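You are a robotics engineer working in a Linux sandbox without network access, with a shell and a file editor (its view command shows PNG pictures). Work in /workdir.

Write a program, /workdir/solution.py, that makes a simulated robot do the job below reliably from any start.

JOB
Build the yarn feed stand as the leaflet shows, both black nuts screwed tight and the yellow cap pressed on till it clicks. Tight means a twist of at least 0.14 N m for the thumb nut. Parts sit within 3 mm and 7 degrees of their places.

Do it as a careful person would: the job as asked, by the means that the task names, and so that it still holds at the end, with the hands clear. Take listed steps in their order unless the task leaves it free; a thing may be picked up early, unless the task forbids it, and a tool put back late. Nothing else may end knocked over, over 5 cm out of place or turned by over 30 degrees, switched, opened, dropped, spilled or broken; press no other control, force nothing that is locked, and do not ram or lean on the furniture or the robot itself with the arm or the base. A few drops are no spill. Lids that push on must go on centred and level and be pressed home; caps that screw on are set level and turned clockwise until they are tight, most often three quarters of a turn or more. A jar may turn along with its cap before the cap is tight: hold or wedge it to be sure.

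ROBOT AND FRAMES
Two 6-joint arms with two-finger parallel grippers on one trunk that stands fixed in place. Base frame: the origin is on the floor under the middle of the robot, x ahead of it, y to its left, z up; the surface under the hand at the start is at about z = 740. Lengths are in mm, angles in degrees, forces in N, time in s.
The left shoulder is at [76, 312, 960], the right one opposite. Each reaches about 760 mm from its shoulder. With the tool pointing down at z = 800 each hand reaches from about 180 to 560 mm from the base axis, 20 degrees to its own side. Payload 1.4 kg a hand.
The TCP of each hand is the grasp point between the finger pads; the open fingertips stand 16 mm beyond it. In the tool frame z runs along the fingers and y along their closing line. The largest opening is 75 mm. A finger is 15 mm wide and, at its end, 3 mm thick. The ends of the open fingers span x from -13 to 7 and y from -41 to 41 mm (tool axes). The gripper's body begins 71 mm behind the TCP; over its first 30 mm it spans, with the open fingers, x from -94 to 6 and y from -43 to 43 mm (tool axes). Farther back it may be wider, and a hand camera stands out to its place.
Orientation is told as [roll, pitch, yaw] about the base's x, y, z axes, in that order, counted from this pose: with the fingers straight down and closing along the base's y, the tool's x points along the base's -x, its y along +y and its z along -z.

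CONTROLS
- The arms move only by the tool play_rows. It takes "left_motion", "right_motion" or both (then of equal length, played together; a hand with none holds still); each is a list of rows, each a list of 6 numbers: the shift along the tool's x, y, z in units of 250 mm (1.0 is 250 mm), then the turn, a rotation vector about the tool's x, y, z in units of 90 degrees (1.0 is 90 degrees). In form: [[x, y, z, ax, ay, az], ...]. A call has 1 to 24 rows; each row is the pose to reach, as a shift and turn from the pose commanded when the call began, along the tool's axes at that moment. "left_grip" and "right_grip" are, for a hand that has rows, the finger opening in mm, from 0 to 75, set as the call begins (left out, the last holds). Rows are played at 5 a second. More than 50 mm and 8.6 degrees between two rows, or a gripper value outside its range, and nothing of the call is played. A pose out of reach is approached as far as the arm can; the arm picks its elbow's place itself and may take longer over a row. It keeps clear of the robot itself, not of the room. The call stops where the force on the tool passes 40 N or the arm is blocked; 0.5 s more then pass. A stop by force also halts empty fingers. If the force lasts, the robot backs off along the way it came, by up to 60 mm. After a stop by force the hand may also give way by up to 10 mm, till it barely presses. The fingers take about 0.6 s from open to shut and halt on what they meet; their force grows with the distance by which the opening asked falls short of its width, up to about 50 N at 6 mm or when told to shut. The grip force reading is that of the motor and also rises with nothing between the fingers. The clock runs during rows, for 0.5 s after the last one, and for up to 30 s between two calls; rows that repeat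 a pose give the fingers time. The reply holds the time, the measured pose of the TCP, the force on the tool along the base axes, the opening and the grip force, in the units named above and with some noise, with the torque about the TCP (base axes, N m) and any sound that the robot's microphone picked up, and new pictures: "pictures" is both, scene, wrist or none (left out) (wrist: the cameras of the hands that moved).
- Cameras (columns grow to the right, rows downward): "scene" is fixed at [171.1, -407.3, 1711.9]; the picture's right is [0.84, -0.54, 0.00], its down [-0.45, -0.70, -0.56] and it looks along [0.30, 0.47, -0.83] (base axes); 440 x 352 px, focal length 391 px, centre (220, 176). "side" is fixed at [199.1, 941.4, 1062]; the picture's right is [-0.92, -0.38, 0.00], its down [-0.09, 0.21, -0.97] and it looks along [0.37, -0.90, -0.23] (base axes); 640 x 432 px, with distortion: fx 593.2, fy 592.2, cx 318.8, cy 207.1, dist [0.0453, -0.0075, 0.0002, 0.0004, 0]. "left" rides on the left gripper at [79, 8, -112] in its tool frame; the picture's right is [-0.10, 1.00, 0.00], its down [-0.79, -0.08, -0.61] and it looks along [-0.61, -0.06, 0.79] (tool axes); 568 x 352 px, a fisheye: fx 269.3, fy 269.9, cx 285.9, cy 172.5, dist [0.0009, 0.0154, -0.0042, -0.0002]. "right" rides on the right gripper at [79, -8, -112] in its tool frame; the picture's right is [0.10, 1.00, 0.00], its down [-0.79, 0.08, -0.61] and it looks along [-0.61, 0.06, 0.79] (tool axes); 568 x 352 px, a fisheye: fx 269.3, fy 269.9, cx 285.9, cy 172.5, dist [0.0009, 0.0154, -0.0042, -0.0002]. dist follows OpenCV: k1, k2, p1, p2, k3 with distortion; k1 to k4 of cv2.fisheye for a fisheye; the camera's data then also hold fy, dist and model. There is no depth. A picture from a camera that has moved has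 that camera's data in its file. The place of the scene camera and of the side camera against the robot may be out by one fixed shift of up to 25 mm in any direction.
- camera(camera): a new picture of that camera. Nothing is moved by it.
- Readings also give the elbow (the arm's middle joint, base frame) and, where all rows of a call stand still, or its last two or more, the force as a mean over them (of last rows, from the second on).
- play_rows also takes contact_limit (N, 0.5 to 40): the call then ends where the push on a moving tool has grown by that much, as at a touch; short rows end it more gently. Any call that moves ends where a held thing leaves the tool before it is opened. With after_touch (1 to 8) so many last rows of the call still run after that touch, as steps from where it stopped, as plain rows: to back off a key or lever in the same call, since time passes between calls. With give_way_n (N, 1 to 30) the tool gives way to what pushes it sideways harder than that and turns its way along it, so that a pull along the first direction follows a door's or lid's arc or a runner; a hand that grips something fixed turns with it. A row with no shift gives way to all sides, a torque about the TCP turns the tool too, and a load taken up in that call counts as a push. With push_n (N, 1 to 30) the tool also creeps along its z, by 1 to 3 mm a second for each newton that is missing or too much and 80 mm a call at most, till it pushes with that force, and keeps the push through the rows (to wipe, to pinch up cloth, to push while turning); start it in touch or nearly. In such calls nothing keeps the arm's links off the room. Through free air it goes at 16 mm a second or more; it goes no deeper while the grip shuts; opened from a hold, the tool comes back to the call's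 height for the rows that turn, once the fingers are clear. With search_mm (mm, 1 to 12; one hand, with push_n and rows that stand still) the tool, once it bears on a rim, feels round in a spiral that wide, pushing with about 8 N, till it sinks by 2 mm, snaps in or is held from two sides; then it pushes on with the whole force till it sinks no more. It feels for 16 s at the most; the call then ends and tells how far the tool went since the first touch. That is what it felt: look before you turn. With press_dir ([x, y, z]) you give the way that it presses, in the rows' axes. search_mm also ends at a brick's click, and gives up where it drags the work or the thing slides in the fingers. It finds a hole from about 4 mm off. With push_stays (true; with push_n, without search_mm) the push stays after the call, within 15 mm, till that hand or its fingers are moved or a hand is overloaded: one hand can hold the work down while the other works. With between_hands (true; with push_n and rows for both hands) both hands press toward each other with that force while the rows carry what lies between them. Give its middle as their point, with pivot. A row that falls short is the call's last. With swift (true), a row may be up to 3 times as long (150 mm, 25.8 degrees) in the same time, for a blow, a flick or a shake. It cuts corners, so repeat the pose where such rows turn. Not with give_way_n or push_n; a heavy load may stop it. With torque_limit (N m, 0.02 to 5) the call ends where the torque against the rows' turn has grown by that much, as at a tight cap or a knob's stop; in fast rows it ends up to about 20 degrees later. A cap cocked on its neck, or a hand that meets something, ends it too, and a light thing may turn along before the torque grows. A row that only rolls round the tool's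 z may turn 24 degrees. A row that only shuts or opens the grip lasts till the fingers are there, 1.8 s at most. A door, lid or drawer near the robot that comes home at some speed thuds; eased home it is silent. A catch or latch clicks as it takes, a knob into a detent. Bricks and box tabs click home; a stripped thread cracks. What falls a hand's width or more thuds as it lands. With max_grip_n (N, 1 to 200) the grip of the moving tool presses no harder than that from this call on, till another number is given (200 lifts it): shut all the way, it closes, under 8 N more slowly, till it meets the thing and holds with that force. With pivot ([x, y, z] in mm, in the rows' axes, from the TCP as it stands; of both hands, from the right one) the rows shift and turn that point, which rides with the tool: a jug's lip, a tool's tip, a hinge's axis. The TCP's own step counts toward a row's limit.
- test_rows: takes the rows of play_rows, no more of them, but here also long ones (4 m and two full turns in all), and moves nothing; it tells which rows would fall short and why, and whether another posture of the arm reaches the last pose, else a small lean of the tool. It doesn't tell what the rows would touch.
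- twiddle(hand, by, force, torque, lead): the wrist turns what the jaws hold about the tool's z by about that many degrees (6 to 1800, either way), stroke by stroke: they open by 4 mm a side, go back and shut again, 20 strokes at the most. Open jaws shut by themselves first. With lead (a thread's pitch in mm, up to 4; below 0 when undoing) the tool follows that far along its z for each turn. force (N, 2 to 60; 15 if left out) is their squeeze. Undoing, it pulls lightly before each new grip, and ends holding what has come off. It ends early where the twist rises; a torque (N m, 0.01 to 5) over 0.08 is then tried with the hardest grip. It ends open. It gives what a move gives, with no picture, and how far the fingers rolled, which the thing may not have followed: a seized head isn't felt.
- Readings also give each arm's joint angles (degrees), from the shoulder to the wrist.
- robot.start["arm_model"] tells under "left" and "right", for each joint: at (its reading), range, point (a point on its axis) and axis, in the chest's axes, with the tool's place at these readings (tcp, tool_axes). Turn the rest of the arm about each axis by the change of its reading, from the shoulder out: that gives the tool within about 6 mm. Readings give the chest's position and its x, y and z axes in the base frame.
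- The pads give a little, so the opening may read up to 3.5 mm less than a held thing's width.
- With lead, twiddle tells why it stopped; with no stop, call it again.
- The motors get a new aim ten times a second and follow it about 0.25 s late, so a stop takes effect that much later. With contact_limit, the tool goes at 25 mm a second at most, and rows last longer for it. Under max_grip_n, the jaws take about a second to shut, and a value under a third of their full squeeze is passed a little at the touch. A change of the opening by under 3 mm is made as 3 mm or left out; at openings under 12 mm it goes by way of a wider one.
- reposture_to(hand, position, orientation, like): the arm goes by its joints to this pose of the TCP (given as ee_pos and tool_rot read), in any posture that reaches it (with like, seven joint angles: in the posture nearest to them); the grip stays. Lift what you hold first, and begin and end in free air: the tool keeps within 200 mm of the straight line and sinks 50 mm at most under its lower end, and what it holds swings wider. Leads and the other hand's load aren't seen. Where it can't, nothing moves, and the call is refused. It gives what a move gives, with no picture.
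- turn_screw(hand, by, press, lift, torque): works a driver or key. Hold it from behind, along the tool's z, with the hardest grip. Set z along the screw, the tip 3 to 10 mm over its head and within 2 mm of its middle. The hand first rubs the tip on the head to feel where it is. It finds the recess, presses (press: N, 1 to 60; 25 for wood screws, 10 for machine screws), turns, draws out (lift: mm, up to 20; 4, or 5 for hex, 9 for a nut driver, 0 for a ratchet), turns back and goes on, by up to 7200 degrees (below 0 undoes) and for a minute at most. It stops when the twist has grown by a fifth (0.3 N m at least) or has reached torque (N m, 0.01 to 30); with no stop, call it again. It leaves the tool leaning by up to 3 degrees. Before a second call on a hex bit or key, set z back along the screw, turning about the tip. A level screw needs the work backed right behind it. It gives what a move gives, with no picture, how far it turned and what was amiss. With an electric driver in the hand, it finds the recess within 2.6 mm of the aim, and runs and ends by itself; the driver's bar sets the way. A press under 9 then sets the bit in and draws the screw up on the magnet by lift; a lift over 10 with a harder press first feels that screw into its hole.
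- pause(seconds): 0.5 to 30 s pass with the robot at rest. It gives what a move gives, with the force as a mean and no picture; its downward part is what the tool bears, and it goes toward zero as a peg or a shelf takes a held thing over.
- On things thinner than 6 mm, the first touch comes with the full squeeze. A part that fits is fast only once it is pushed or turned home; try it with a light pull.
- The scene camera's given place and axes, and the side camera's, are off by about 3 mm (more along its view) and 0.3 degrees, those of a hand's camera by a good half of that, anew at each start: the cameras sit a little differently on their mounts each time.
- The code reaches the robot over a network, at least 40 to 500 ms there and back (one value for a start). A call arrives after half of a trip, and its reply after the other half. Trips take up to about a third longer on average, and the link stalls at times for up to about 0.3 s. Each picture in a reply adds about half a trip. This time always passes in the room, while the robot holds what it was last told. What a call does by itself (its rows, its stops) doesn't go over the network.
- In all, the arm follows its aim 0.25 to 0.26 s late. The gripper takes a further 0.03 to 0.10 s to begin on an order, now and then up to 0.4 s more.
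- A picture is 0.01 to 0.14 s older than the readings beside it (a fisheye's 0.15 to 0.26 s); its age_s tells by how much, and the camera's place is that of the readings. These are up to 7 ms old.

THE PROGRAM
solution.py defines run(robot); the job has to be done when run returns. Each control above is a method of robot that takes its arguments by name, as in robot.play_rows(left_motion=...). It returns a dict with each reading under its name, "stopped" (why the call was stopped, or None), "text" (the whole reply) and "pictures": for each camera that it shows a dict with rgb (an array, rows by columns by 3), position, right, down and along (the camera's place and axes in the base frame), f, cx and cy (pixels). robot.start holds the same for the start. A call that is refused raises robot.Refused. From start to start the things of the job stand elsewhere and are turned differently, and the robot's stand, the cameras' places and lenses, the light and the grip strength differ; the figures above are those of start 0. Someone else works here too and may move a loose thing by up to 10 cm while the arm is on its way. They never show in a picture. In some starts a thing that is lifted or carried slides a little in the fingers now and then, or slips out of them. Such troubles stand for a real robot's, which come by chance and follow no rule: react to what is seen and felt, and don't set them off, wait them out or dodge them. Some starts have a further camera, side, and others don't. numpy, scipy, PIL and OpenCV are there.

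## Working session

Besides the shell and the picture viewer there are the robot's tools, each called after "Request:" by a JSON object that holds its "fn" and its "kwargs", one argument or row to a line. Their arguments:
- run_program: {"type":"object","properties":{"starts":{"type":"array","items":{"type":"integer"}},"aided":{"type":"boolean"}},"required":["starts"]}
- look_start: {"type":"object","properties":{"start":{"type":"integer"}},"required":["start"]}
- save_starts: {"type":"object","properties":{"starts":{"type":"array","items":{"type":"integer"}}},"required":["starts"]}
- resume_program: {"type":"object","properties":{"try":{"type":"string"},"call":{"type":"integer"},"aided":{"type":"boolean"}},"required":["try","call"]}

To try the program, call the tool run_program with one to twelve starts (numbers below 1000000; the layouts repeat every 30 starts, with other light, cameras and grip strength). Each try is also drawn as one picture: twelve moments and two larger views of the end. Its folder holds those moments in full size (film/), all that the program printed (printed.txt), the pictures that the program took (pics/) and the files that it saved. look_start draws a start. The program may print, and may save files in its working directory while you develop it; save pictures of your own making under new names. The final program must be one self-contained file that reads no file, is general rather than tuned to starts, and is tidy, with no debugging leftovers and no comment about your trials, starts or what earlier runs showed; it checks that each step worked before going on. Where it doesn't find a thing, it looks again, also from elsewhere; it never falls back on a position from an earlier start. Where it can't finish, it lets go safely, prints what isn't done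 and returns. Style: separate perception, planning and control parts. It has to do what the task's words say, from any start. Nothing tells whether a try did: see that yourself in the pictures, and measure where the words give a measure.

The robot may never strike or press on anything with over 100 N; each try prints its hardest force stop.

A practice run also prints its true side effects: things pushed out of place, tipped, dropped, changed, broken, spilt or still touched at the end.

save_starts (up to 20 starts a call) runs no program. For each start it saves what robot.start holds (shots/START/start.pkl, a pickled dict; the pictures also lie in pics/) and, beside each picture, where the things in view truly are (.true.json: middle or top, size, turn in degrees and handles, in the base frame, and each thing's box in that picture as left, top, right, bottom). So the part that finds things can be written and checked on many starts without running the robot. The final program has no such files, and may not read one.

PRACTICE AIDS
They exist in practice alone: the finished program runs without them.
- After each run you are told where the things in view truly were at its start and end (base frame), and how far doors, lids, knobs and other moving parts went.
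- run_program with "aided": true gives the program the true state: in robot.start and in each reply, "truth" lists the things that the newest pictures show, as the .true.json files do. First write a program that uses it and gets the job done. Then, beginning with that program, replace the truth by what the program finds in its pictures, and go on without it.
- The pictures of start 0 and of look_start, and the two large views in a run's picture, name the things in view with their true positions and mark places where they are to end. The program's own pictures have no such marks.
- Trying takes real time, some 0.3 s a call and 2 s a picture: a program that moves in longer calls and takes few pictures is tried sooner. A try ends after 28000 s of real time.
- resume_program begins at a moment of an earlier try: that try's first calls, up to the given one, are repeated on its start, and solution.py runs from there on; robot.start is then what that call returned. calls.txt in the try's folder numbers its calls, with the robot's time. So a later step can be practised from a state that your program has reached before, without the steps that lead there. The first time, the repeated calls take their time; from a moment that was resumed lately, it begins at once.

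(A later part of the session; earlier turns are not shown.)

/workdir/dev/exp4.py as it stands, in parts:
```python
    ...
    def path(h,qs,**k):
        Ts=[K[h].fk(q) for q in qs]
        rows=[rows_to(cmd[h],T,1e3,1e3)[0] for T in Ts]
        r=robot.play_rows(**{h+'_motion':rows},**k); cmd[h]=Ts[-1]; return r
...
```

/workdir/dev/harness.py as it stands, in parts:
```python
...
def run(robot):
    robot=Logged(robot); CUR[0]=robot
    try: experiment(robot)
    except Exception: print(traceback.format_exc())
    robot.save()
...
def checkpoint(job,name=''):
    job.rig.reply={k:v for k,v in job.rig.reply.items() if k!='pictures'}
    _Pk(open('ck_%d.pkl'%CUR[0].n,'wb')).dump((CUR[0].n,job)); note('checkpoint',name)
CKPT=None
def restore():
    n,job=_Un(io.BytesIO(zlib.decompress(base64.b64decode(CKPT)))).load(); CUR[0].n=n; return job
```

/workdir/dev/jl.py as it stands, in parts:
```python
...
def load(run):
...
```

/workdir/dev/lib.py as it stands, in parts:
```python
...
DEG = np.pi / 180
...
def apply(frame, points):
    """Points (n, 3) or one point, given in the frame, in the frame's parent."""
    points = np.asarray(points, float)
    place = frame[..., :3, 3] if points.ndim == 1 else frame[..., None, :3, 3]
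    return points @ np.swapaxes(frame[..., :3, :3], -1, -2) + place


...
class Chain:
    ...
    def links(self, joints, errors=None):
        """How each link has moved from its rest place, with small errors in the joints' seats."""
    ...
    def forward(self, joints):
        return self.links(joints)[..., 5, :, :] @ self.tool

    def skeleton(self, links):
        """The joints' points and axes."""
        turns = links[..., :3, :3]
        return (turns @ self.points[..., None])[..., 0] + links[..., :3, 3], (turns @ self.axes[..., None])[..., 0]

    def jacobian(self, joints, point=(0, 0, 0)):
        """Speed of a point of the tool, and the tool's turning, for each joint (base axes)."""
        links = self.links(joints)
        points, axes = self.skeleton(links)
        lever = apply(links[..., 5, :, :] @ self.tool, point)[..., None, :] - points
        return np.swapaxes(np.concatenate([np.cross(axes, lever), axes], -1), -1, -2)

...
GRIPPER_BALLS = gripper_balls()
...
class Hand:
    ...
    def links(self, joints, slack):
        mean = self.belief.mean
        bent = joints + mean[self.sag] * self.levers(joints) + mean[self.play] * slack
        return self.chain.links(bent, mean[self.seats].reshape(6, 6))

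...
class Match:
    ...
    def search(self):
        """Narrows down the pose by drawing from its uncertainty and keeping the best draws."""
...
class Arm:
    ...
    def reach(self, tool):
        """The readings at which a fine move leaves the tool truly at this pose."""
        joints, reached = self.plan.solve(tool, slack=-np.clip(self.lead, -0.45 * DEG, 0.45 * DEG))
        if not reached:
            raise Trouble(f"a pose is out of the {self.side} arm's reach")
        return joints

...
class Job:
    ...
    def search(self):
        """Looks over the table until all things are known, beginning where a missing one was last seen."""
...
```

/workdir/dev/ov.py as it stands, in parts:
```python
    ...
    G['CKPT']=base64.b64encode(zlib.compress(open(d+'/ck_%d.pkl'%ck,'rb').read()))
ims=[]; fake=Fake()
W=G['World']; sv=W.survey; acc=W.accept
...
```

```bash
cd /workdir && sed -i 's/dump((CUR\[0\].n,job))/dump((CUR[0].n,job,RANDOM.bit_generator.state))/; s/n,job=_Un(io.BytesIO(zlib.decompress(base64.b64decode(CKPT)))).load(); CUR\[0\].n=n; return job/n,job,RANDOM.bit_generator.state=_Un(io.BytesIO(zlib.decompress(base64.b64decode(CKPT)))).load(); CUR[0].n=n; return job/' dev/harness.py && tail -3 dev/harness.py && time PRE='
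_s=Arm.settle
def st(self,goal,*a,**k):
    l=self.lead.copy(); ri=self.run_in(goal); _s(self,goal,*a,**k)
    print(CUR[0].n,self.side,"goal",(goal/DEG).round(1),"lead",l/DEG,"miss",(goal-self.hand.joints)/DEG,"run",(ri/DEG).round(1))
Arm.settle=st' python3 dev/ov.py 017_start5 0 34 266 328 334 | grep -v share
```

```text
CKPT=None
def restore():
    n,job,RANDOM.bit_generator.state=_Un(io.BytesIO(zlib.decompress(base64.b64decode(CKPT)))).load(); CUR[0].n=n; return job
13 left goal [13.6 63.9 58.8 24.6 90.5 -2.8] lead [ 0.35  1.3  -0.75 -0.8   0.65  0.55] miss [-0.13  0.28 -0.61  0.23  0.   -0.12] run [ 0.6  3.3 -1.2 -1.2  2.3  0.9]
22 left goal [22.  39.  86.3 22.1 91.6 -2.3] lead [ 0.3   1.41 -0.99 -0.71  0.65  0.5 ] miss [ 0.17  0.14 -0.41 -0.29  0.2   0.17] run [ 0.6  3.4 -0.7 -0.8  2.1  1. ]
24 left goal [22.1 40.  87.4 19.9 91.7 -2.4] lead [ 0.36  1.47 -1.16 -0.83  0.73  0.57] miss [ 0.13 -0.29  0.2  -0.24  0.05  0.03] run [ 0.6  3.4 -0.7 -0.9  2.1  1. ]
[34] cone seat the cone seat is not where it was
43 right goal [16.1 47.4 88.8 21.6 90.3 -2.6] lead [-0.35  1.3  -0.75 -0.8  -0.65  0.55] miss [-0.11 -0.26 -0.15  0.23 -0.25  0.05] run [-0.6  3.6 -1.1 -1.2 -1.4  1.2]
45 right goal [16.  47.4 88.5 22.  90.3 -2.4] lead [-0.39  1.2  -0.81 -0.71 -0.75  0.57] miss [ 0.1   0.01  0.02 -0.01  0.14  0.27] run [-0.6  3.6 -1.1 -1.2 -1.4  1.2]
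54 right goal [27.2 55.3 54.2 49.  90.1 -3.1] lead [-0.35  1.2  -0.8  -0.71 -0.69  0.68] miss [ 0.02  0.18  0.25  0.08  0.01 -0.02] run [-0.6  3.2 -0.8 -0.7 -1.6  1.3]
56 right goal [27.2 55.9 55.8 46.9 90.1 -3. ] lead [-0.35  1.27 -0.7  -0.68 -0.69  0.67] miss [-0.08 -0.27  0.36 -0.05 -0.13 -0.19] run [-0.6  3.2 -0.8 -0.8 -1.6  1.3]
67 right goal [ 0.8 51.9 79.4  1.4 91.1 -1.3] lead [-0.35  1.27 -0.7  -0.68 -0.69  0.67] miss [ 0.01  0.3  -0.34 -0.11 -0.01  0.13] run [-0.6  3.2 -0.9 -0.9 -1.8  1.3]
76 right goal [41.7 55.6 52.1 24.9 89.7 -2.9] lead [-0.34  1.39 -0.84 -0.73 -0.69  0.73] miss [-0.02 -0.45  0.69 -1.11 -0.22  0.13] run [-0.6  3.2 -0.6 -0.6 -1.9  1.5]
78 right goal [41.6 56.  54.2 22.2 89.6 -2.9] lead [-0.35  1.21 -0.56 -1.13 -0.78  0.78] miss [ 0.01  0.55 -0.68  0.31  0.   -0.02] run [-0.6  3.  -0.6 -0.6 -1.9  1.4]
90 left goal [ 4.7 51.5 77.3  8.9 91.1 -3.1] lead [ 0.36  1.47 -1.16 -0.83  0.73  0.57] miss [ 0.01  0.29 -0.28  0.26  0.17  0.1 ] run [ 0.6  3.3 -0.9 -1.   2.3  0.9]
92 left goal [ 4.6 51.3 77.5  8.7 91.  -3.2] lead [ 0.37  1.58 -1.27 -0.72  0.8   0.61] miss [ 0.03 -0.28  0.49 -0.29  0.06  0.03] run [ 0.6  3.3 -0.9 -1.   2.3  0.9]
100 left goal [37.7 49.  62.2 25.3 89.8 -3.1] lead [ 0.38  1.47 -1.08 -0.84  0.83  0.62] miss [ 0.15 -0.35  0.48 -0.82 -0.01  0.03] run [ 0.6  3.4 -0.6 -0.6  2.4  1. ]
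102 left goal [37.8 49.8 63.2 23.6 89.8 -3.1] lead [ 0.44  1.33 -0.88 -1.16  0.82  0.64] miss [ 0.08 -0.14 -0.25  0.1  -0.04 -0.03] run [ 0.6  3.2 -0.6 -0.6  2.4  1. ]
113 right goal [ 9.4 53.8 63.1 11.5 82.1 -9.2] lead [-0.35  1.21 -0.56 -1.13 -0.78  0.78] miss [-0.08 -0.03  0.56 -0.22 -0.21 -0.06] run [-0.6  2.9 -0.7 -0.6 -1.9  1.4]
115 right goal [ 9.3 53.9 63.1 11.3 82.  -9.2] lead [-0.38  1.2  -0.34 -1.21 -0.86  0.76] miss [-0.04  0.46 -0.68  0.62 -0.1  -0.14] run [-0.6  2.9 -0.7 -0.6 -1.9  1.4]
117 right goal [ 9.3 53.9 63.  11.3 82.  -9.2] lead [-0.4   1.38 -0.61 -0.97 -0.9   0.7 ] miss [-0.02 -0.03 -0.3   0.4  -0.08 -0.16] run [-0.6  2.9 -0.7 -0.6 -1.9  1.4]
125 right goal [ 41.7  42.8  71.2  21.9 121.4  28.6] lead [-0.4   1.37 -0.73 -0.81 -0.93  0.64] miss [ 0.08 -0.25  0.01 -0.89  0.27  0.38] run [-0.6  4.  -0.6 -0.6 -1.8  0.6]
127 right goal [ 41.7  43.3  73.2  19.2 121.5  28.4] lead [-0.37  1.28 -0.73 -1.17 -0.82  0.79] miss [-0.05 -0.35 -0.32  0.43  0.23 -0.09] run [-0.6  4.  -0.6 -0.6 -1.9  0.6]
[141] mast the mast does not sit on the socket
   [call 145: heard: thud]
[200] mast no mast is to be seen
265 left goal [-17.2  63.8  58.1  56.3  87.   81.4] lead [ 0.44  1.33 -0.88 -1.16  0.82  0.64] miss [ 10.33  -6.81  42.89 -13.32  10.26  -2.25] run [ 0.6  3.2 -1.1 -1.1  1.9  1.2]
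[266] guide bar the guide bar is not where it was
327 left goal [-17.   63.7  57.9  56.6  87.3  81.6] lead [ 0.84  0.93 -0.48 -1.56  1.22  0.24] miss [-0.14  1.05  0.65  1.6  -0.49 -0.56] run [ 0.6  3.2 -1.1 -1.1  1.9  1.2]
329 left goal [-16.9  63.9  57.4  57.   87.2  81.8] lead [ 0.78  1.33 -0.22 -1.16  1.03  0.01] miss [-0.32  0.45  1.15  0.86 -0.27 -0.57] run [ 0.6  3.2 -1.1 -1.1  1.9  1.2]
331 left goal [-16.9  63.9  57.4  57.1  87.2  81.7] lead [ 0.66  1.51  0.18 -0.82  0.92 -0.21] miss [-0.06  0.2   1.06  0.57 -0.05 -0.27] run [ 0.6  3.2 -1.1 -1.1  1.9  1.2]
333 left goal [-16.9  64.   57.2  57.2  87.2  81.7] lead [ 0.63  1.59  0.58 -0.59  0.9  -0.32] miss [ 0.05  0.96  0.94  0.87  0.1  -0.15] run [ 0.6  3.2 -1.1 -1.1  1.9  1.2]
real	0m40.132s
user	0m39.668s
sys	0m0.409s
```

View /workdir/tmp/m.png

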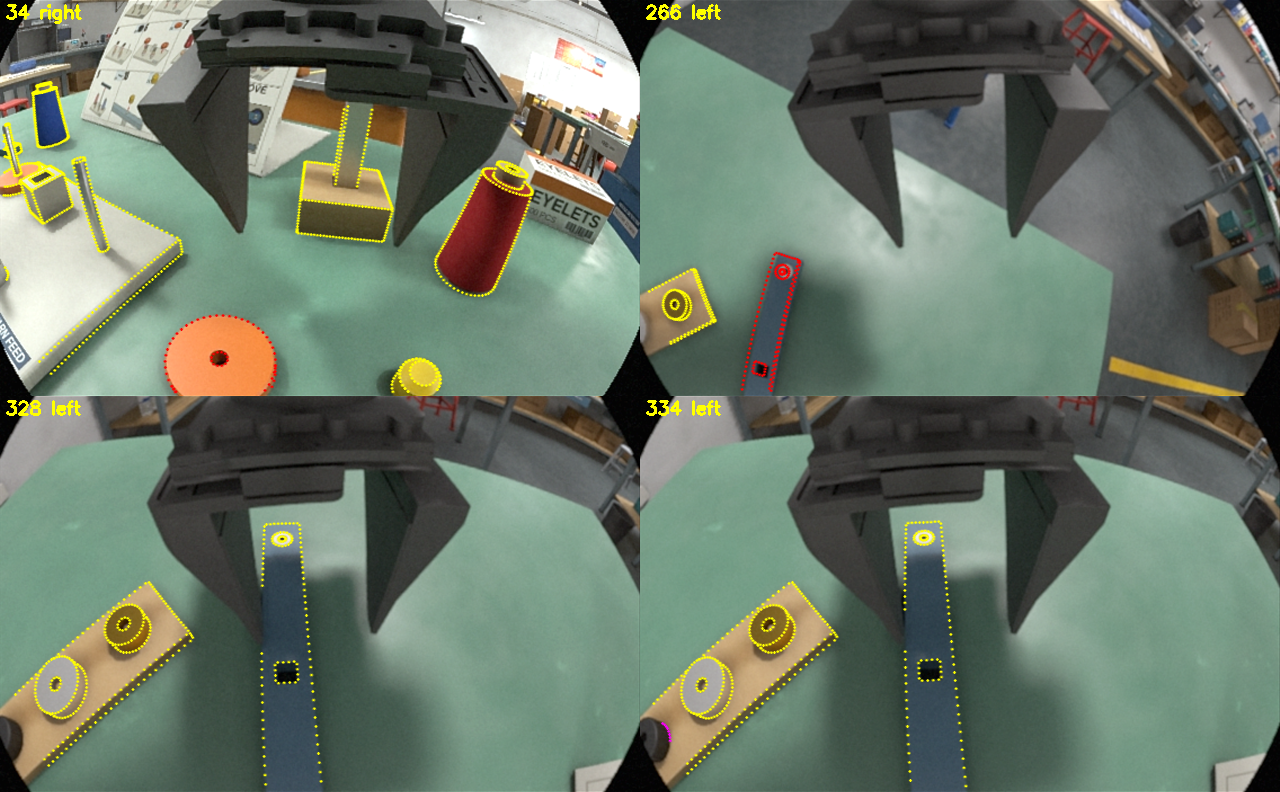

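```bash
cd /workdir && python3 dev/jl.py 017_start5 left 260 268; python3 - <<'EOF'
import sys; sys.path.insert(0,'/workdir/dev')
from jl import *
S,ch,L=load('017_start5')
for n in(263,264,265):
    e=L[n-1]; print(n,e['r']['text'].split('chest axes')[-1][50:400]); 
print(L[264]['left']['aims']/DEG)
print(ch['left'].limits/DEG)
import collections
c=collections.Counter()
for run in('017_start5','017_start6','017_start7'):
    S,ch,L=load(run)
    for e in L:
        for l in e['r']['text'].split('\n'):
            if not any(l.startswith(p) for p in('time_s','left_','right_','chest','left joints','right joints')): c[l[:150]]+=1
for l,n in c.most_common(30): print(n,l)
EOF
```

```text
260 590.0 0 q [-12.15  -6.63 103.54  54.91  87.45  -0.47] lag [12.5  12.93 -4.29 15.89  3.2   1.02] p [ 369.2  359.1 1019.9] F [-2.1 -0.8 -2.2] 0.0 22.8
261 591.0 0 q [-12.19  -6.61 103.51  54.93  87.43  -0.5 ] lag [12.54 12.91 -4.26 15.87  3.22  1.05] p [ 369.2  359.3 1020. ] F [-2.3 -0.8 -2. ] 0.0 22.6
262 595.2 0 q [-12.18  -6.56 103.37  55.01  87.44  -0.5 ] lag [12.53 12.86 -4.12 15.79  3.21  1.05] p [ 369.4  359.3 1020.4] F [-1.8 -0.9 -1.4] 0.0 22.7
263 599.3 17 q [-28.55  54.87  38.9   59.45  72.87  81.98] lag [ 9.63  1.7  23.28 -1.12  8.39 -2.98] p [611.2 496.3 956.5] F [-4.9 -3.  -1.7] 53.8 0.1
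264 600.3 2 q [-28.57  54.95  38.75  59.54  72.77  82.01] lag [ 9.65  1.62 23.43 -1.2   8.49 -3.  ] p [611.3 496.3 956.6] F [-4.4 -2.9 -1.5] 53.8 0.1
265 602.5 13 q [-27.52  70.57  15.16  69.62  76.73  83.69] lag [ 10.47  -6.36  42.6  -13.71  10.53  -2.04] p [628.4 504.6 918.7] F [-0.9 -0.5 -0.2] 53.8 0.0
266 603.5 2 q [-27.5   68.95  18.46  67.84  77.04  84.13] lag [ 10.46  -4.74  39.3  -11.92  10.22  -2.48] p [628.5 505.3 918.6] F [-1.1  0.4 -0.3] 53.8 0.1
267 604.7 17 q [-27.7   73.1   11.42  71.38  76.95  84.6 ] lag [ 0.2  -4.23  7.21 -3.63  0.08 -0.47] p [628.1 507.2 911.9] F [-0.1  0.  -1.2] 53.8 0.0
268 605.9 2 q [-27.74  72.42  10.96  70.69  76.95  84.67] lag [ 0.24 -3.55  7.66 -2.95  0.08 -0.54] p [631.5 509.4 922.5] F [ 0.1 -0.2 -1.3] 67.8 0.1
263 0]]
264 0]]
265 0]]
[[-18.14  59.25  59.91  58.22  84.48  79.69]
 [-18.14  59.25  59.91  58.22  84.48  79.69]
 [-18.14  59.25  59.91  58.22  84.48  79.69]
 [-17.91  60.23  59.45  57.71  85.04  80.09]
 [-17.67  61.2   59.    57.2   85.59  80.49]
 [-17.44  62.18  58.54  56.68  86.15  80.88]
 [-17.21  63.15  58.08  56.17  86.7   81.28]
 [-16.98  64.12  57.63  55.65  87.25  81.68]
 [-16.75  65.1   57.17  55.14  87.81  82.08]
 [-16.75  65.1   57.17  55.14  87.81  82.08]
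 [-16.75  65.1   57.17  55.14  87.81  82.08]
 [-17.04  64.21  57.76  55.91  87.26  81.65]
 [-17.04  64.21  57.76  55.91  87.26  81.65]]
[[-148.  -88.    2.  -88.    2. -118.]
 [ 173.  118.  175.   88.  178.  118.]]
84 stops so far: 1
11 stops so far: 2
2 stopped in row 4 (right hand): the arm was blocked; the commanded pose is now the measured one
1 heard: thud
1 left hand out of reach, approached as far as the arm can: row 15 (row 15: the arm would meet the robot's body; short by 4.0 mm and 1.0 degrees)
1 left hand out of reach, approached as far as the arm can: row 8 (row 8: joint 4 at its end (1 is at the shoulder); short by 9.0 mm and 1.0 degrees)
1 left hand out of reach, approached as far as the arm can: row 11 (row 11: the arm is stretched; short by 20.0 mm and 3.0 degrees)
1 right hand out of reach, approached as far as the arm can: row 9 (row 9: the arm would meet the robot's body; short by 8.0 mm and 3.0 degrees)
1 left hand out of reach, approached as far as the arm can: row 24 (row 24: the arm would meet the robot's body; short by 20.0 mm and 5.0 degrees)
1 left hand out of reach, approached as far as the arm can: row 1 (row 1: the arm would meet the robot's body; short by 26.0 mm and 6.0 degrees)
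1 left hand out of reach, approached as far as the arm can: row 7 (row 7: the arm can't take that pose from this posture; short by 7.0 mm and 1.0 degree
1 left hand out of reach, approached as far as the arm can: row 2 (row 2: the arm can't take that pose from this posture; short by 17.0 mm and 2.0 degre
1 right hand out of reach, approached as far as the arm can: row 1 (row 1: the arm would meet the robot's body; short by 18.0 mm and 5.0 degrees)
1 left hand out of reach, approached as far as the arm can: row 10 (row 10: the arm would meet the robot's body; short by 24.0 mm and 4.0 degrees)
1 right hand out of reach, approached as far as the arm can: row 11 (row 11: the arm would meet the robot's body; short by 8.0 mm and 3.0 degrees)
1 left hand out of reach, approached as far as the arm can: row 22 (row 22: the arm would meet the robot's body; short by 6.0 mm and 1.0 degrees)
1 right hand out of reach, approached as far as the arm can: row 9 (row 9: the arm would meet the robot's body; short by 11.0 mm and 2.0 degrees)
1 left hand out of reach, approached as far as the arm can: row 21 (row 21: the arm would meet the robot's body; short by 19.0 mm and 5.0 degrees)
1 right hand out of reach, approached as far as the arm can: row 10 (row 10: the arm can't take that pose from this posture; short by 4.0 mm and 1.0 deg
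1 right hand out of reach, approached as far as the arm can: row 15 (row 15: joint 4 at its end (1 is at the shoulder); short by 9.0 mm and 2.0 degrees)
1 left hand out of reach, approached as far as the arm can: row 9 (row 9: the arm can't take that pose from this posture; short by 8.0 mm and 1.0 degree
1 left hand out of reach, approached as far as the arm can: row 12 (row 12: the arm can't take that pose from this posture; short by 5.0 mm and 0.0 degr
1 left hand out of reach, approached as far as the arm can: row 5 (row 5: the arm can't take that pose from this posture; short by 4.0 mm and 0.0 degree
1 stopped in row 14 (left hand): the arm was blocked; the commanded pose is now the measured one
1 right hand out of reach, approached as far as the arm can: row 5 (row 5: joint 4 at its end (1 is at the shoulder); short by 6.0 mm and 1.0 degrees)
1 stopped in row 5 (right hand): the held thing left the tool; the commanded pose is now the measured one
1 right hand out of reach, approached as far as the arm can: row 8 (row 8: the arm would meet the robot's body; short by 9.0 mm and 1.0 degrees)
1 heard: snap
```

```bash
cd /workdir && python3 - <<'EOF'
import sys,re; sys.path.insert(0,'/workdir/dev')
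from jl import *
for run in('017_start5','017_start6','017_start7'):
    S,ch,L=load(run); k=0
    for e in L:
        m=re.search(r'(left|right) hand out of reach.*row (\d+) \((.*)',e['r']['text'])
        if m:
            s=m[1]; r=int(m[2]); d=e[s]; k+=1
            print(run[4:],e['n'],s,r,len(d['aims']),'aim',(d['aims'][r-1]/DEG).round(),'p',ch[s].forward(d['aims'][r-1])[:3,3].round(),'q',(d['q']/DEG).round(),m[3][7:60])
            if k==1: print([x for x in e['r'] if x not in ('text',)], e['r']['stopped'])
EOF
```

```text
start5 193 left 15 19 aim [-35.  29. 124.  57.  95. -16.] p [174. 413. 815.] q [-34.  30. 123.  55.  94. -15.]  the arm would meet the robot's body; short by 4.0 mm
['stopped', 'time_s', 'left_ee_pos', 'left_tool_rot', 'left_ft_force', 'left_wrist_torque', 'left_gripper_width', 'left_grasp_force', 'left_joint angles', 'left_elbow', 'left hand out of reach, approached as far as the arm can', 'right_ee_pos', 'right_tool_rot', 'right_ft_force', 'right_wrist_torque', 'right_gripper_width', 'right_grasp_force', 'right_joint angles', 'right_elbow', "left joints allow a turn about the tool's z of", 'chest position', 'chest axes', 'pictures'] None
start5 206 left 8 10 aim [ 34.  54.  46.  81. 124.  34.] p [471. 108. 908.] q [ 28.  65.  23.  84. 129.  29.] joint 4 at its end (1 is at the shoulder); short by 9
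start5 214 left 11 13 aim [ 25.  54.  43.  46. 124. -25.] p [625. 154. 961.] q [ 19.  61.  22.  51. 125. -29.]  the arm is stretched; short by 20.0 mm and 3.0 degre
start5 241 right 9 12 aim [ 30.  35. 123.  69.  99.   4.] p [ 171. -263.  843.] q [ 29.  32. 122.  70.  98.   4.] the arm would meet the robot's body; short by 8.0 mm 
start5 253 left 24 24 aim [ -5.  50. 125.  74. 100.  19.] p [122. 320. 844.] q [-12.  50. 112.  75. 100.  17.]  the arm would meet the robot's body; short by 20.0 m
start5 254 left 1 5 aim [ -4.  50. 129.  75. 102.  20.] p [103. 323. 860.] q [-12.  50. 112.  75. 100.  17.] the arm would meet the robot's body; short by 26.0 mm
start5 265 left 7 13 aim [-17.  63.  58.  56.  87.  81.] p [554. 397. 766.] q [-28.  71.  15.  70.  77.  84.] the arm can't take that pose from this posture; short
start5 267 left 2 17 aim [-18.  65.  53.  58.  86.  82.] p [570. 411. 777.] q [-28.  73.  11.  71.  77.  85.] the arm can't take that pose from this posture; short
start5 322 right 1 6 aim [ -5.  42. 126.  69. 111.  11.] p [ 146. -361.  837.] q [ -8.  38. 121.  65. 104.   6.] the arm would meet the robot's body; short by 18.0 mm
start5 437 left 10 13 aim [ 35.  35. 124.  56.  73.  21.] p [142. 162. 807.] q [ 32.  32. 120.  57.  76.  20.]  the arm would meet the robot's body; short by 24.0 m
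start6 203 right 11 13 aim [-52.  12. 134.  55.  86.  17.] p [ 165. -395.  841.] q [-49.  10. 132.  56.  86.  16.]  the arm would meet the robot's body; short by 8.0 mm
['stopped', 'time_s', 'left_ee_pos', 'left_tool_rot', 'left_ft_force', 'left_wrist_torque', 'left_gripper_width', 'left_grasp_force', 'left_joint angles', 'left_elbow', 'right_ee_pos', 'right_tool_rot', 'right_ft_force', 'right_wrist_torque', 'right_gripper_width', 'right_grasp_force', 'right_joint angles', 'right_elbow', 'right hand out of reach, approached as far as the arm can', "right joints allow a turn about the tool's z of", 'chest position', 'chest axes', 'pictures'] None
start6 212 left 22 24 aim [ -8.  21. 133.  69.  58. -17.] p [162. 235. 880.] q [ -8.  22. 132.  65.  58. -16.]  the arm would meet the robot's body; short by 6.0 mm
start6 245 right 9 13 aim [ 49.  31. 104.  72.  77.  21.] p [171. -93. 867.] q [ 48.  29. 104.  73.  80.  18.] the arm would meet the robot's body; short by 11.0 mm
start6 324 left 21 24 aim [ 26.  40. 117.  72.  66.  -8.] p [158. 184. 842.] q [ 25.  39. 114.  69.  70.  -9.]  the arm would meet the robot's body; short by 19.0 m
start6 349 right 10 13 aim [ -8.  51.  50.  66. 117.  18.] p [ 534. -436.  910.] q [-16.  64.  16.  78. 106.  14.]  the arm can't take that pose from this posture; shor
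start6 352 right 15 17 aim [-27.  34. 128.  76.  63.  -8.] p [ 169. -275.  882.] q [-32.  42. 115.  87.  67. -22.]  joint 4 at its end (1 is at the shoulder); short by 
start6 357 left 9 13 aim [-19.  65.  58.  60.  86.  56.] p [510. 401. 749.] q [-12.  72.  23.  67.  71.  56.] the arm can't take that pose from this posture; short
start6 365 left 12 24 aim [-18.  66.  53.  60.  83.  56.] p [542. 397. 771.] q [-11.  75.  14.  68.  71.  56.]  the arm can't take that pose from this posture; shor
start6 366 left 5 24 aim [-16.  69.  43.  61.  79.  56.] p [581. 375. 792.] q [-11.  74.  19.  65.  70.  57.] the arm can't take that pose from this posture; short
start6 377 right 5 7 aim [-28.  10.  83.  78.  66. -33.] p [ 356. -407. 1026.] q [-38.  20.  70.  87.  57. -46.] joint 4 at its end (1 is at the shoulder); short by 6
start7 159 right 8 10 aim [ 70.  51. 119. -78. 132. -85.] p [367. 116. 889.] q [ 70.  49. 119. -77. 132. -85.] the arm would meet the robot's body; short by 9.0 mm 
['stopped', 'time_s', 'left_ee_pos', 'left_tool_rot', 'left_ft_force', 'left_wrist_torque', 'left_gripper_width', 'left_grasp_force', 'left_joint angles', 'left_elbow', 'right_ee_pos', 'right_tool_rot', 'right_ft_force', 'right_wrist_torque', 'right_gripper_width', 'right_grasp_force', 'right_joint angles', 'right_elbow', 'right hand out of reach, approached as far as the arm can', "right joints allow a turn about the tool's z of", 'chest position', 'chest axes', 'pictures'] None
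```

```bash
cd /workdir && python3 - <<'EOF'
import sys,re; sys.path.insert(0,'/workdir/dev')
from jl import *
S,ch,L=load('017_start7')
def implied(s,e):
    d=e[s]; J=ch[s].jacobian(d['q']); J[:3]/=1000
    return -(np.r_[d['F'],d['T']]@J)
for s in('left','right'):
    X=np.array([(e[s]['aim']-e[s]['q']) for e in L[:60]]); Y=np.array([implied(s,e) for e in L[:60]])
    K=(X*Y).sum(0)/(X*X).sum(0); print(s,'K',K,'resid deg',(Y/K-X).std(0)/DEG)
    for a,b in((50,64),(65,80),(80,98),(98,120),(120,158),(160,180),(180,240),(243,260)):
        R=np.array([implied(s,e)/K-(e[s]['aim']-e[s]['q']) for e in L[a:b]])/DEG
        print(a,b,np.median(R,0),R.std(0))
print(L[158]['r']['text'][-700:])
print(S.keys()); print(S['arm_model']['left'].keys())
EOF
```

```text
left K [26.35 11.53 55.3  -4.13  0.82  3.04] resid deg [0.26 2.47 0.41 6.39 4.7  0.63]
50 64 [ 0.08 -0.7   0.26 -0.71 -0.77  0.04] [0.24 1.1  0.22 0.73 5.6  0.62]
65 80 [ 0.05  1.    0.21  1.44  2.2  -0.18] [0.12 0.19 0.1  0.85 2.86 0.42]
80 98 [-0.23 -2.02  0.56 10.51 -0.12 -0.91] [0.35 1.18 0.25 3.9  3.75 0.5 ]
98 120 [ 0.2   1.43  0.85 -0.45 -1.45 -0.25] [0.53 4.69 0.41 4.86 4.98 0.53]
120 158 [ 0.24  0.37  0.42  1.47 -3.07 -0.05] [0.27 2.85 0.34 4.19 6.6  1.03]
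160 180 [ 0.   -0.58  0.99 -1.09  3.19  0.16] [0.47 2.09 0.23 5.8  4.96 1.09]
180 240 [-0.21 -0.78  0.65  5.17  3.11 -0.31] [0.39 2.11 0.55 8.69 5.67 0.69]
243 260 [ 0.02 -4.09  0.6  13.41 -1.49 -0.25] [0.3  3.01 0.22 8.58 4.32 0.66]
right K [46.69 16.51 69.84 29.02 -8.17  6.64] resid deg [0.3  1.96 0.34 0.93 0.51 0.51]
50 64 [ 0.04 -0.92 -0.09 -0.23  0.22  0.  ] [0.3  1.19 0.24 0.49 0.54 0.26]
65 80 [ 0.02 -0.08  0.07  0.03 -0.03 -0.2 ] [0.26 1.91 0.25 1.47 0.71 0.35]
80 98 [ 0.   -0.35  0.01 -0.08 -0.23  0.01] [0.19 1.68 0.48 0.74 0.46 0.25]
98 120 [-0.17 -1.12 -0.43 -1.03  0.28 -0.16] [0.12 1.27 0.13 0.63 0.52 0.18]
120 158 [ 0.03 -0.1   0.31  0.01  0.07 -0.23] [0.24 1.86 0.43 1.18 1.12 0.76]
160 180 [ 0.35 -0.74  0.93 -0.03  2.36  0.15] [0.35 1.2  0.43 1.17 1.25 0.5 ]
180 240 [-0.13 -0.82  0.49 -0.53 -0.37  0.34] [0.25 8.67 0.49 2.82 0.71 0.34]
243 260 [ 0.1   6.32  0.71 -4.34  0.3   0.14] [ 0.16 18.47  0.9   3.71  0.99  0.22]
5
left_joint angles: [22.8, 29.9, 0.0, 85.1, 72.2, 117.5, 103.1]
left_elbow: [200.0, 241.1, 1189.2]
right_ee_pos: [365.2, 120.3, 904.6]
right_tool_rot: [-89.9, -5.2, 118.5]
right_ft_force: [0.1, -0.2, 0.5]
right_wrist_torque: [-0.02, 0.02, 0.03]
right_gripper_width: 60.1
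right_grasp_force: 0.0
right_joint angles: [70.0, 48.5, 0.0, 118.9, -77.2, 131.5, -84.8]
right_elbow: [134.2, -95.0, 1135.0]
right hand out of reach, approached as far as the arm can: row 8 (row 8: the arm would meet the robot's body; short by 9.0 mm and 1.0 degrees)
right joints allow a turn about the tool's z of: [170.0, 0.0]
chest position: [0.1, -0.2, 960.1]
chest axes: [[1.0, 0.0, 0.0], [0.0, 1.0, 0.0], [0.0, 0.0, 1.0]]
dict_keys(['stopped', 'text', 'time_s', 'left_ee_pos', 'left_tool_rot', 'left_ft_force', 'left_wrist_torque', 'left_gripper_width', 'left_grasp_force', 'left_joint angles', 'left_elbow', 'right_ee_pos', 'right_tool_rot', 'right_ft_force', 'right_wrist_torque', 'right_gripper_width', 'right_grasp_force', 'right_joint angles', 'right_elbow', 'chest position', 'chest axes', 'pictures', 'arm_model'])
dict_keys(['at', 'range', 'point', 'axis', 'slides', 'tcp', 'tool_axes'])
```

```bash
cd /workdir && python3 dev/jl.py 017_start7 left 55 106 | cut -c1-125 | awk '$3>0 || NR<16'; python3 dev/jl.py 017_start7 right 156 172 | cut -c1-175
```

```text
55 123.3 12 q [ -0.1    4.57 100.1   70.33  89.92   0.22] lag [-0.25 -0.87 -0.85  0.47 -0.57  0.33] p [330.5 299.7 976.1] F [
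56 127.3 0 q [ -0.1    4.47 100.08  70.35  89.92   0.22] lag [-0.25 -0.77 -0.83  0.45 -0.57  0.33] p [330.5 299.7 976.6] F [-
57 128.3 0 q [ -0.08   4.49 100.01  70.4   89.93   0.24] lag [-0.27 -0.79 -0.76  0.4  -0.58  0.31] p [330.6 299.6 976.8] F [ 
58 131.6 0 q [-0.11  4.44 99.99 70.37 89.93  0.31] lag [-0.24 -0.74 -0.74  0.43 -0.58  0.24] p [330.8 299.7 977.1] F [-0.1 -1
59 132.6 0 q [-0.11  4.46 99.95 70.39 89.93  0.31] lag [-0.24 -0.76 -0.69  0.41 -0.58  0.24] p [330.9 299.7 977.2] F [-0.1 -0
60 136.2 0 q [-0.14  4.46 99.88 70.37 89.93  0.28] lag [-0.21 -0.76 -0.62  0.43 -0.58  0.27] p [331.3 299.9 977.5] F [ 0.  -1
61 137.1 0 q [-0.14  4.48 99.83 70.39 89.93  0.28] lag [-0.21 -0.78 -0.58  0.41 -0.58  0.27] p [331.4 299.9 977.6] F [-0.2 -0
62 139.6 0 q [-0.2   4.5  99.76 70.44 89.82  0.22] lag [-0.15 -0.8  -0.51  0.36 -0.47  0.33] p [331.5 299.9 977.8] F [ 0.1 -0
63 140.6 0 q [-0.2   4.52 99.72 70.47 89.82  0.22] lag [-0.15 -0.82 -0.46  0.33 -0.47  0.33] p [331.6 299.9 977.9] F [ 0.1 -0
64 142.6 0 q [-0.2   4.41 99.83 70.37 89.83  0.22] lag [-0.15 -0.71 -0.58  0.44 -0.48  0.33] p [331.5 299.9 977.9] F [ 0.1  0
65 144.6 0 q [-0.21  4.43 99.78 70.39 89.83  0.31] lag [-0.14 -0.73 -0.53  0.41 -0.48  0.24] p [331.6 299.9 978. ] F [ 0.4  0
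66 145.8 3 q [-0.06  4.59 99.8  70.31 90.03  0.26] lag [-0.15 -0.16 -0.02  0.08 -0.19  0.05] p [331.9 299.8 977.2] F [-0.5 -0
67 146.9 2 q [-0.06  4.5  99.91 70.19 90.03  0.26] lag [-0.15 -0.07 -0.13  0.2  -0.2   0.05] p [331.9 299.8 977.1] F [-0.4 -0
68 148.1 0 q [-0.06  4.59 99.85 70.27 90.03  0.26] lag [-0.15 -0.16 -0.06  0.12 -0.19  0.05] p [331.9 299.8 977. ] F [ 0.  -0
69 149.3 0 q [-0.06  4.57 99.87 70.27 90.03  0.26] lag [-0.15 -0.14 -0.08  0.12 -0.19  0.05] p [331.8 299.8 977. ] F [-0.1  0
83 181.0 10 q [ 4.04 41.61 78.06 38.88 73.79 -5.13] lag [ 0.31  0.17 -1.79 -0.01 -1.2  -0.16] p [538.9 223.  853.8] F [-4.   
84 182.0 2 q [ 4.05 41.56 78.14 38.74 73.79 -5.11] lag [ 0.3   0.22 -1.87  0.12 -1.19 -0.17] p [539.1 222.9 853.9] F [-4.   0
86 186.8 2 q [ 4.08 41.59 78.09 38.68 73.75 -5.17] lag [ 0.26  0.2  -1.82  0.18 -1.16 -0.11] p [539.5 222.5 854. ] F [-3.6  0
94 201.7 2 q [ 4.15 41.69 77.86 38.63 73.63 -5.2 ] lag [ 0.19  0.1  -1.59  0.23 -1.03 -0.09] p [540.6 221.5 854.5] F [-2.8  0
96 210.1 10 q [12.12 47.93 71.03 20.81 84.12 -3.41] lag [-0.09  0.6  -1.22  0.07  0.56  0.51] p [624.8 163.5 859.5] F [-2.4  
97 211.1 2 q [12.12 47.93 71.03 20.81 84.12 -3.41] lag [-0.09  0.6  -1.22  0.07  0.56  0.51] p [624.8 163.5 859.5] F [-1.1  0
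98 214.5 13 q [13.67 55.88 68.37 18.44 90.79 -0.8 ] lag [-0.04 -0.32 -1.15  0.17  0.1   0.54] p [629.7 164.  802.1] F [-1.2  
99 215.5 2 q [13.67 55.88 68.37 18.44 90.79 -0.8 ] lag [-0.04 -0.32 -1.15  0.17  0.1   0.54] p [629.7 164.  802.1] F [-1.2  0
100 219.1 14 q [13.62 55.7  67.42 19.16 90.66 -0.84] lag [ 0.1  -0.2  -0.78  0.11  0.24  0.67] p [632.4 163.5 808.2] F [-0.8 
101 220.1 2 q [13.63 55.72 67.42 19.15 90.66 -0.83] lag [ 0.09 -0.21 -0.77  0.12  0.24  0.66] p [632.4 163.4 808.1] F [-0.7  
102 223.7 14 q [13.53 55.64 66.96 19.49 90.52 -0.75] lag [ 0.14 -0.13 -0.5  -0.05  0.37  0.58] p [633.8 163.6 811. ] F [0.1 0
103 224.6 2 q [13.53 55.64 66.96 19.49 90.52 -0.75] lag [ 0.14 -0.13 -0.5  -0.05  0.37  0.58] p [633.8 163.6 811. ] F [0.2 0.
104 228.2 14 q [13.63 55.59 66.69 19.02 90.92 -0.35] lag [ 0.01 -0.14 -0.23  0.45 -0.01  0.23] p [637.  162.7 814.1] F [ 0.4 
105 229.2 2 q [13.63 55.58 66.74 18.98 90.92 -0.35] lag [ 0.01 -0.12 -0.28  0.49 -0.02  0.23] p [636.9 162.7 814. ] F [0.7 0.
106 231.7 2 q [13.63 55.63 66.64 19.12 91.03 -0.35] lag [ 0.   -0.18 -0.18  0.34 -0.12  0.22] p [636.8 163.  813.8] F [0.3 0.
156 343.9 0 q [ -0.34   4.34 100.54  70.22  89.59  -0.16] lag [-0.01 -0.64  0.21  0.58 -0.24  0.71] p [ 328.8 -300.8  975.2] F [2.4 0.2 0.9] 0.0 7.2
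157 350.1 0 q [ -0.34   4.27 100.63  70.2   89.59  -0.16] lag [-0.01 -0.58  0.12  0.6  -0.24  0.71] p [ 328.5 -300.8  975.1] F [ 1.8 -0.2  0.5] 0.0 6.6
158 355.8 24 q [ 70.33  29.34 111.4  -17.93 115.2  -50.73] lag [-0.41  1.19  0.44 -2.9   0.92 -1.62] p [328.3 147.9 901.3] F [0.3 1.2 1.8] 60.1 0.1
159 358.1 10 q [ 70.03  48.51 118.84 -77.21 131.51 -84.71] lag [-0.24  2.26 -0.22 -0.62  0.59 -0.4 ] p [365.2 120.3 904.6] F [ 0.1 -0.2  0.5] 60.1 0.0
160 359.0 2 q [ 70.05  48.55 118.81 -77.36 131.73 -84.8 ] lag [-0.26  2.22 -0.19 -0.48  0.37 -0.31] p [365.3 119.8 904.9] F [-0.1  0.5  1.5] 60.1 0.0
161 361.4 6 q [ 68.49  49.9  114.55 -75.1  131.02 -84.73] lag [-0.31  2.57 -1.55  1.46 -0.52  0.5 ] p [381.8 127.8 908.1] F [-1.  -2.6  1.8] 60.1 0.0
162 362.4 2 q [ 68.49  49.9  114.55 -75.1  131.02 -84.73] lag [-0.31  2.57 -1.55  1.46 -0.52  0.5 ] p [381.8 127.8 908.1] F [-1.3 -2.   1.5] 60.1 0.2
163 364.6 6 q [ 66.35  52.18 108.76 -71.7  128.69 -84.88] lag [-0.36  2.81 -1.57  1.08 -0.8   0.11] p [404.1 140.5 908.4] F [-1.2 -2.6  1.6] 60.1 0.2
164 365.6 2 q [ 66.34  52.19 108.72 -71.68 128.68 -84.88] lag [-0.35  2.8  -1.53  1.06 -0.79  0.11] p [404.2 140.6 908.4] F [-1.5 -2.6  2. ] 60.1 0.1
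165 367.6 5 q [ 66.38  52.1  108.78 -71.52 128.61 -84.6 ] lag [-0.06  2.61 -1.52  1.45 -0.39  0.73] p [403.8 140.9 908.2] F [-1.2 -2.1  1.5] 60.1 0.1
166 368.6 2 q [ 66.38  52.1  108.78 -71.52 128.61 -84.6 ] lag [-0.06  2.61 -1.52  1.45 -0.39  0.73] p [403.8 140.9 908.2] F [-1.  -1.9  1.7] 60.1 0.1
167 370.6 5 q [ 66.45  52.17 108.71 -71.51 128.68 -84.5 ] lag [-0.05  2.47 -1.36  1.45 -0.53  0.57] p [403.4 141.3 907.9] F [-1.1 -2.2  1.5] 60.1 0.1
168 371.6 2 q [ 66.44  52.17 108.7  -71.51 128.67 -84.5 ] lag [-0.04  2.47 -1.35  1.44 -0.52  0.57] p [403.5 141.3 907.9] F [-0.9 -2.2  1.6] 60.1 0.0
169 374.2 2 q [ 66.47  52.68 108.6  -70.01 128.45 -84.01] lag [-0.06  1.96 -1.25 -0.06 -0.3   0.08] p [403.  141.9 898.8] F [-0.9 -2.2  0.9] 12.8 37.3
170 375.4 0 q [ 66.46  52.62 108.62 -69.71 128.43 -83.95] lag [-0.06  2.02 -1.26 -0.35 -0.28  0.02] p [403.  141.9 898.3] F [-0.9 -2.3  0.4] 12.8 37.1
171 377.4 0 q [ 66.46  52.64 108.62 -69.72 128.43 -83.95] lag [-0.06  2.   -1.26 -0.34 -0.28  0.02] p [403.  141.9 898.2] F [-0.9 -2.   0.2] 12.8 37.5
172 378.4 2 q [ 66.46  52.66 108.61 -69.74 128.43 -83.95] lag [-0.06  1.98 -1.25 -0.33 -0.28  0.02] p [403.  141.9 898.1] F [-1.  -1.9  0.2] 12.8 37.5
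```

```bash
cd /workdir && python3 - <<'EOF'
import sys,re; sys.path.insert(0,'/workdir/dev')
from jl import *
print(load('017_start7')[1]['right'].points)
for run in('017_start5','017_start6','017_start7'):
    S,ch,L=load(run); k=0
    for e in L:
        m=re.search(r'(left|right) hand out of reach.*row (\d+) \((.*)',e['r']['text'])
        if m and 'body' in m[3]:
            s=m[1]; r=int(m[2]); d=e[s]; q=d['aims'][r-1]; T=ch[s].forward(q)
            B=apply(T,GRIPPER_BALLS[:,:3]); i=(B[:,0]-GRIPPER_BALLS[:,3]).argmin()
            P=ch[s].skeleton(ch[s].links(q))[0]
            print(run[4:],e['n'],s,'ball',B[i].round(),GRIPPER_BALLS[i,3],'elbow',P[2].round(),'j4',P[3].round(),'j5',P[4].round(),m[3][-30:])
    ok=[]
    for e in L:
        for s in ch:
            if e[s]['aims'] is not None and 'out of reach' not in e['r']['text']:
                T=ch[s].forward(e[s]['q']); B=apply(T,GRIPPER_BALLS[:,:3]); i=(B[:,0]-GRIPPER_BALLS[:,3]).argmin(); ok.append((B[i,0]-GRIPPER_BALLS[i,3],e['n'],s,B[i].round()))
    for o in sorted(ok,key=lambda o:o[0])[:8:2]: print('   ok',o)
EOF
```

```text
[[  59.98 -300.22  919.2 ]
 [  76.98 -310.73  960.1 ]
 [  99.47 -324.74 1222.8 ]
 [ 310.92 -456.22 1263.2 ]
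 [ 344.51 -477.14 1189.2 ]
 [ 310.82 -456.62 1153.9 ]]
start5 193 left ball [158. 416. 954.] 24.0 elbow [ 180.  383. 1192.] j4 [ 316.  478. 1001.] j5 [314. 477. 918.] ort by 4.0 mm and 1.0 degrees)
start5 241 right ball [ 159. -270.  837.] 2.0 elbow [ 207. -215. 1177.] j4 [ 336. -140.  974.] j5 [ 313. -154.  894.] ort by 8.0 mm and 3.0 degrees)
start5 253 left ball [107. 321. 844.] 2.0 elbow [ 282.  317. 1130.] j4 [362. 324. 891.] j5 [307. 319. 827.] rt by 20.0 mm and 5.0 degrees)
start5 254 left ball [ 88. 321. 861.] 2.0 elbow [ 283.  314. 1128.] j4 [346. 318. 884.] j5 [285. 314. 826.] rt by 26.0 mm and 6.0 degrees)
start5 322 right ball [ 131. -362.  834.] 2.0 elbow [ 256. -317. 1156.] j4 [ 367. -326.  930.] j5 [ 327. -323.  856.] rt by 18.0 mm and 5.0 degrees)
start5 437 left ball [129. 161. 800.] 2.0 elbow [ 200.  200. 1176.] j4 [316. 118. 968.] j5 [306. 124. 885.] rt by 24.0 mm and 4.0 degrees)
   ok (np.float64(105.04054318242748), 463, 'right', array([ 149., -608., 1057.]))
   ok (np.float64(107.61567393957222), 161, 'left', array([ 152.,  -10., 1105.]))
   ok (np.float64(119.70061826339528), 401, 'right', array([ 164., -540., 1036.]))
   ok (np.float64(123.6152460672102), 342, 'right', array([ 148., -369., 1086.]))
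start6 203 right ball [ 152. -443.  918.] 20.0 elbow [ 105. -358. 1219.] j4 [ 220. -506. 1051.] j5 [ 228. -515.  968.] ort by 8.0 mm and 3.0 degrees)
start6 212 left ball [153. 316. 995.] 24.0 elbow [ 175.  315. 1206.] j4 [ 333.  336. 1011.] j5 [311. 333. 930.] ort by 6.0 mm and 1.0 degrees)
start6 245 right ball [ 160. -102. 1007.] 24.0 elbow [ 162. -182. 1186.] j4 [ 304.  -20. 1055.] j5 [305. -18. 971.] rt by 11.0 mm and 2.0 degrees)
start6 324 left ball [143. 184. 839.] 2.0 elbow [ 231.  217. 1162.] j4 [366. 152. 959.] j5 [339. 165. 880.] rt by 19.0 mm and 5.0 degrees)
   ok (np.float64(108.62074247276531), 201, 'left', array([111., 105., 901.]))
   ok (np.float64(126.1170205881551), 208, 'left', array([150., 360., 974.]))
   ok (np.float64(134.64737208581863), 213, 'left', array([159., 317., 982.]))
   ok (np.float64(135.0760201064602), 215, 'left', array([159., 316., 980.]))
start7 159 right ball [200.  79. 895.] 44.0 elbow [ 138.  -90. 1127.] j4 [174.   8. 897.] j5 [200.  79. 935.] ort by 9.0 mm and 1.0 degrees)
   ok (np.float64(154.96358731934384), 160, 'right', array([199.,  81., 909.]))
   ok (np.float64(170.8899924437133), 162, 'right', array([215.,  91., 911.]))
   ok (np.float64(184.40029203490877), 1, 'left', array([ 208.,  219., 1076.]))
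   ok (np.float64(185.30095771021507), 4, 'right', array([ 209., -219., 1075.]))
```

View /workdir/runs/017_start7/film/09_413s.png

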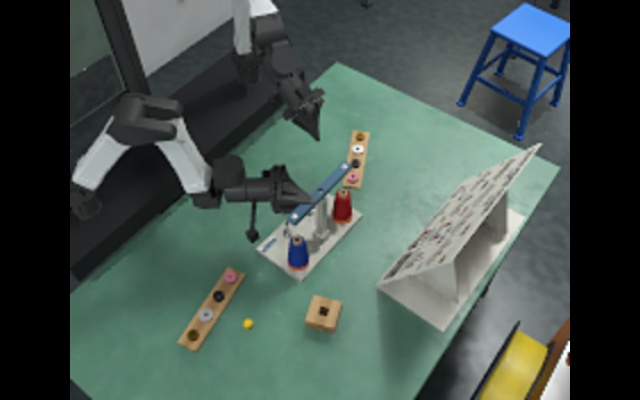

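```bash
cd /workdir && sed -i "s/^ims=\[\]; fake=Fake()/ims=[]; fake=Fake()/" dev/ov.py && python3 dev/ov.py 017_start6 99 114 120 127 | grep mast; python3 dev/jl.py 017_start6 right 109 121 | cut -c1-175
```

```text
114 right mast share 0.65 0.50 len 276 moved [ 0.1 -0.   0.   0.  -0.   0.3]
109 256.2 7 q [ 20.31  66.03  49.85   3.08 108.14  10.09] lag [-0.06 -3.08 -0.69 -0.51 -0.03  0.04] p [ 724.4 -101.5  862.9] F [-0.4 -0.2 -3.6] 17.7 33.7
110 259.4 12 q [ 43.48  44.99  78.59  -0.94 136.72  22.85] lag [-0.17  0.45 -0.46 -1.15  1.12  0.48] p [564.   27.2 919. ] F [-1.4 -1.4 -0.6] 17.7 33.6
111 263.2 0 q [ 43.48  45.    78.6   -0.95 136.72  22.85] lag [-0.17  0.44 -0.47 -1.13  1.12  0.48] p [564.   27.2 918.9] F [-1.2 -1.5 -0.7] 17.7 33.4
112 264.3 2 q [ 43.46  45.    78.6   -0.97 136.71  22.83] lag [-0.15  0.44 -0.47 -1.12  1.14  0.5 ] p [564.1  27.1 918.9] F [-1.4 -1.4 -0.8] 17.7 34.1
113 268.2 13 q [ 42.73  48.48  78.28  -3.87 136.31  23.36] lag [-0.06  0.5  -0.6  -0.5  -0.27  0.45] p [572.   25.7 893.1] F [-2.5 -2.8 -0.8] 17.7 34.1
114 269.4 2 q [ 42.73  48.47  78.3   -3.88 136.29  23.4 ] lag [-0.06  0.51 -0.61 -0.49 -0.26  0.42] p [572.   25.7 893.1] F [-2.4 -2.2 -0.3] 17.7 33.5
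115 273.4 14 q [ 43.25  49.22  79.68  -9.23 137.68  21.71] lag [-0.28  0.87  0.36 -0.22 -0.96  0.78] p [573.8  29.6 891.8] F [-2.8 -1.5  2.7] 17.7 34.1
116 279.0 24 q [ 43.26  49.2   79.8   -9.37 137.63  21.44] lag [-0.01  2.15  0.42  1.86 -0.59  0.28] p [573.6  29.5 891.6] F [-2.6 -1.9  4. ] 17.7 33.5
117 282.8 15 q [ 43.3   48.8   80.42  -9.58 137.59  21.9 ] lag [-0.15  0.83  0.49 -0.18 -0.71  0.72] p [572.2  29.2 892. ] F [-1.7 -1.4  2.6] 17.7 34.0
118 288.3 24 q [ 43.43  49.13  80.3   -9.64 137.03  22.07] lag [-0.13  1.8   0.66  1.79 -0.07 -0.16] p [571.5  32.2 889.1] F [-0.9 -0.9  3. ] 17.7 34.0
119 292.1 15 q [ 43.02  48.42  79.71  -6.85 136.82  21.95] lag [-0.05  0.51 -0.46 -0.62 -0.12  0.56] p [571.4  26.7 892.5] F [-0.9 -1.2 -0.1] 17.7 33.6
120 293.3 2 q [ 43.02  48.42  79.71  -6.85 136.82  21.95] lag [-0.05  0.51 -0.46 -0.62 -0.12  0.56] p [571.4  26.7 892.5] F [-1.5 -1.1  0.1] 17.7 34.2
121 297.4 14 q [ 44.52  49.23  85.28 -21.34 140.79  18.34] lag [-0.15  0.67  0.36 -0.36 -0.51  0.42] p [568.3  31.5 890.4] F [-0.8 -1.   1.2] 17.7 33.9
```

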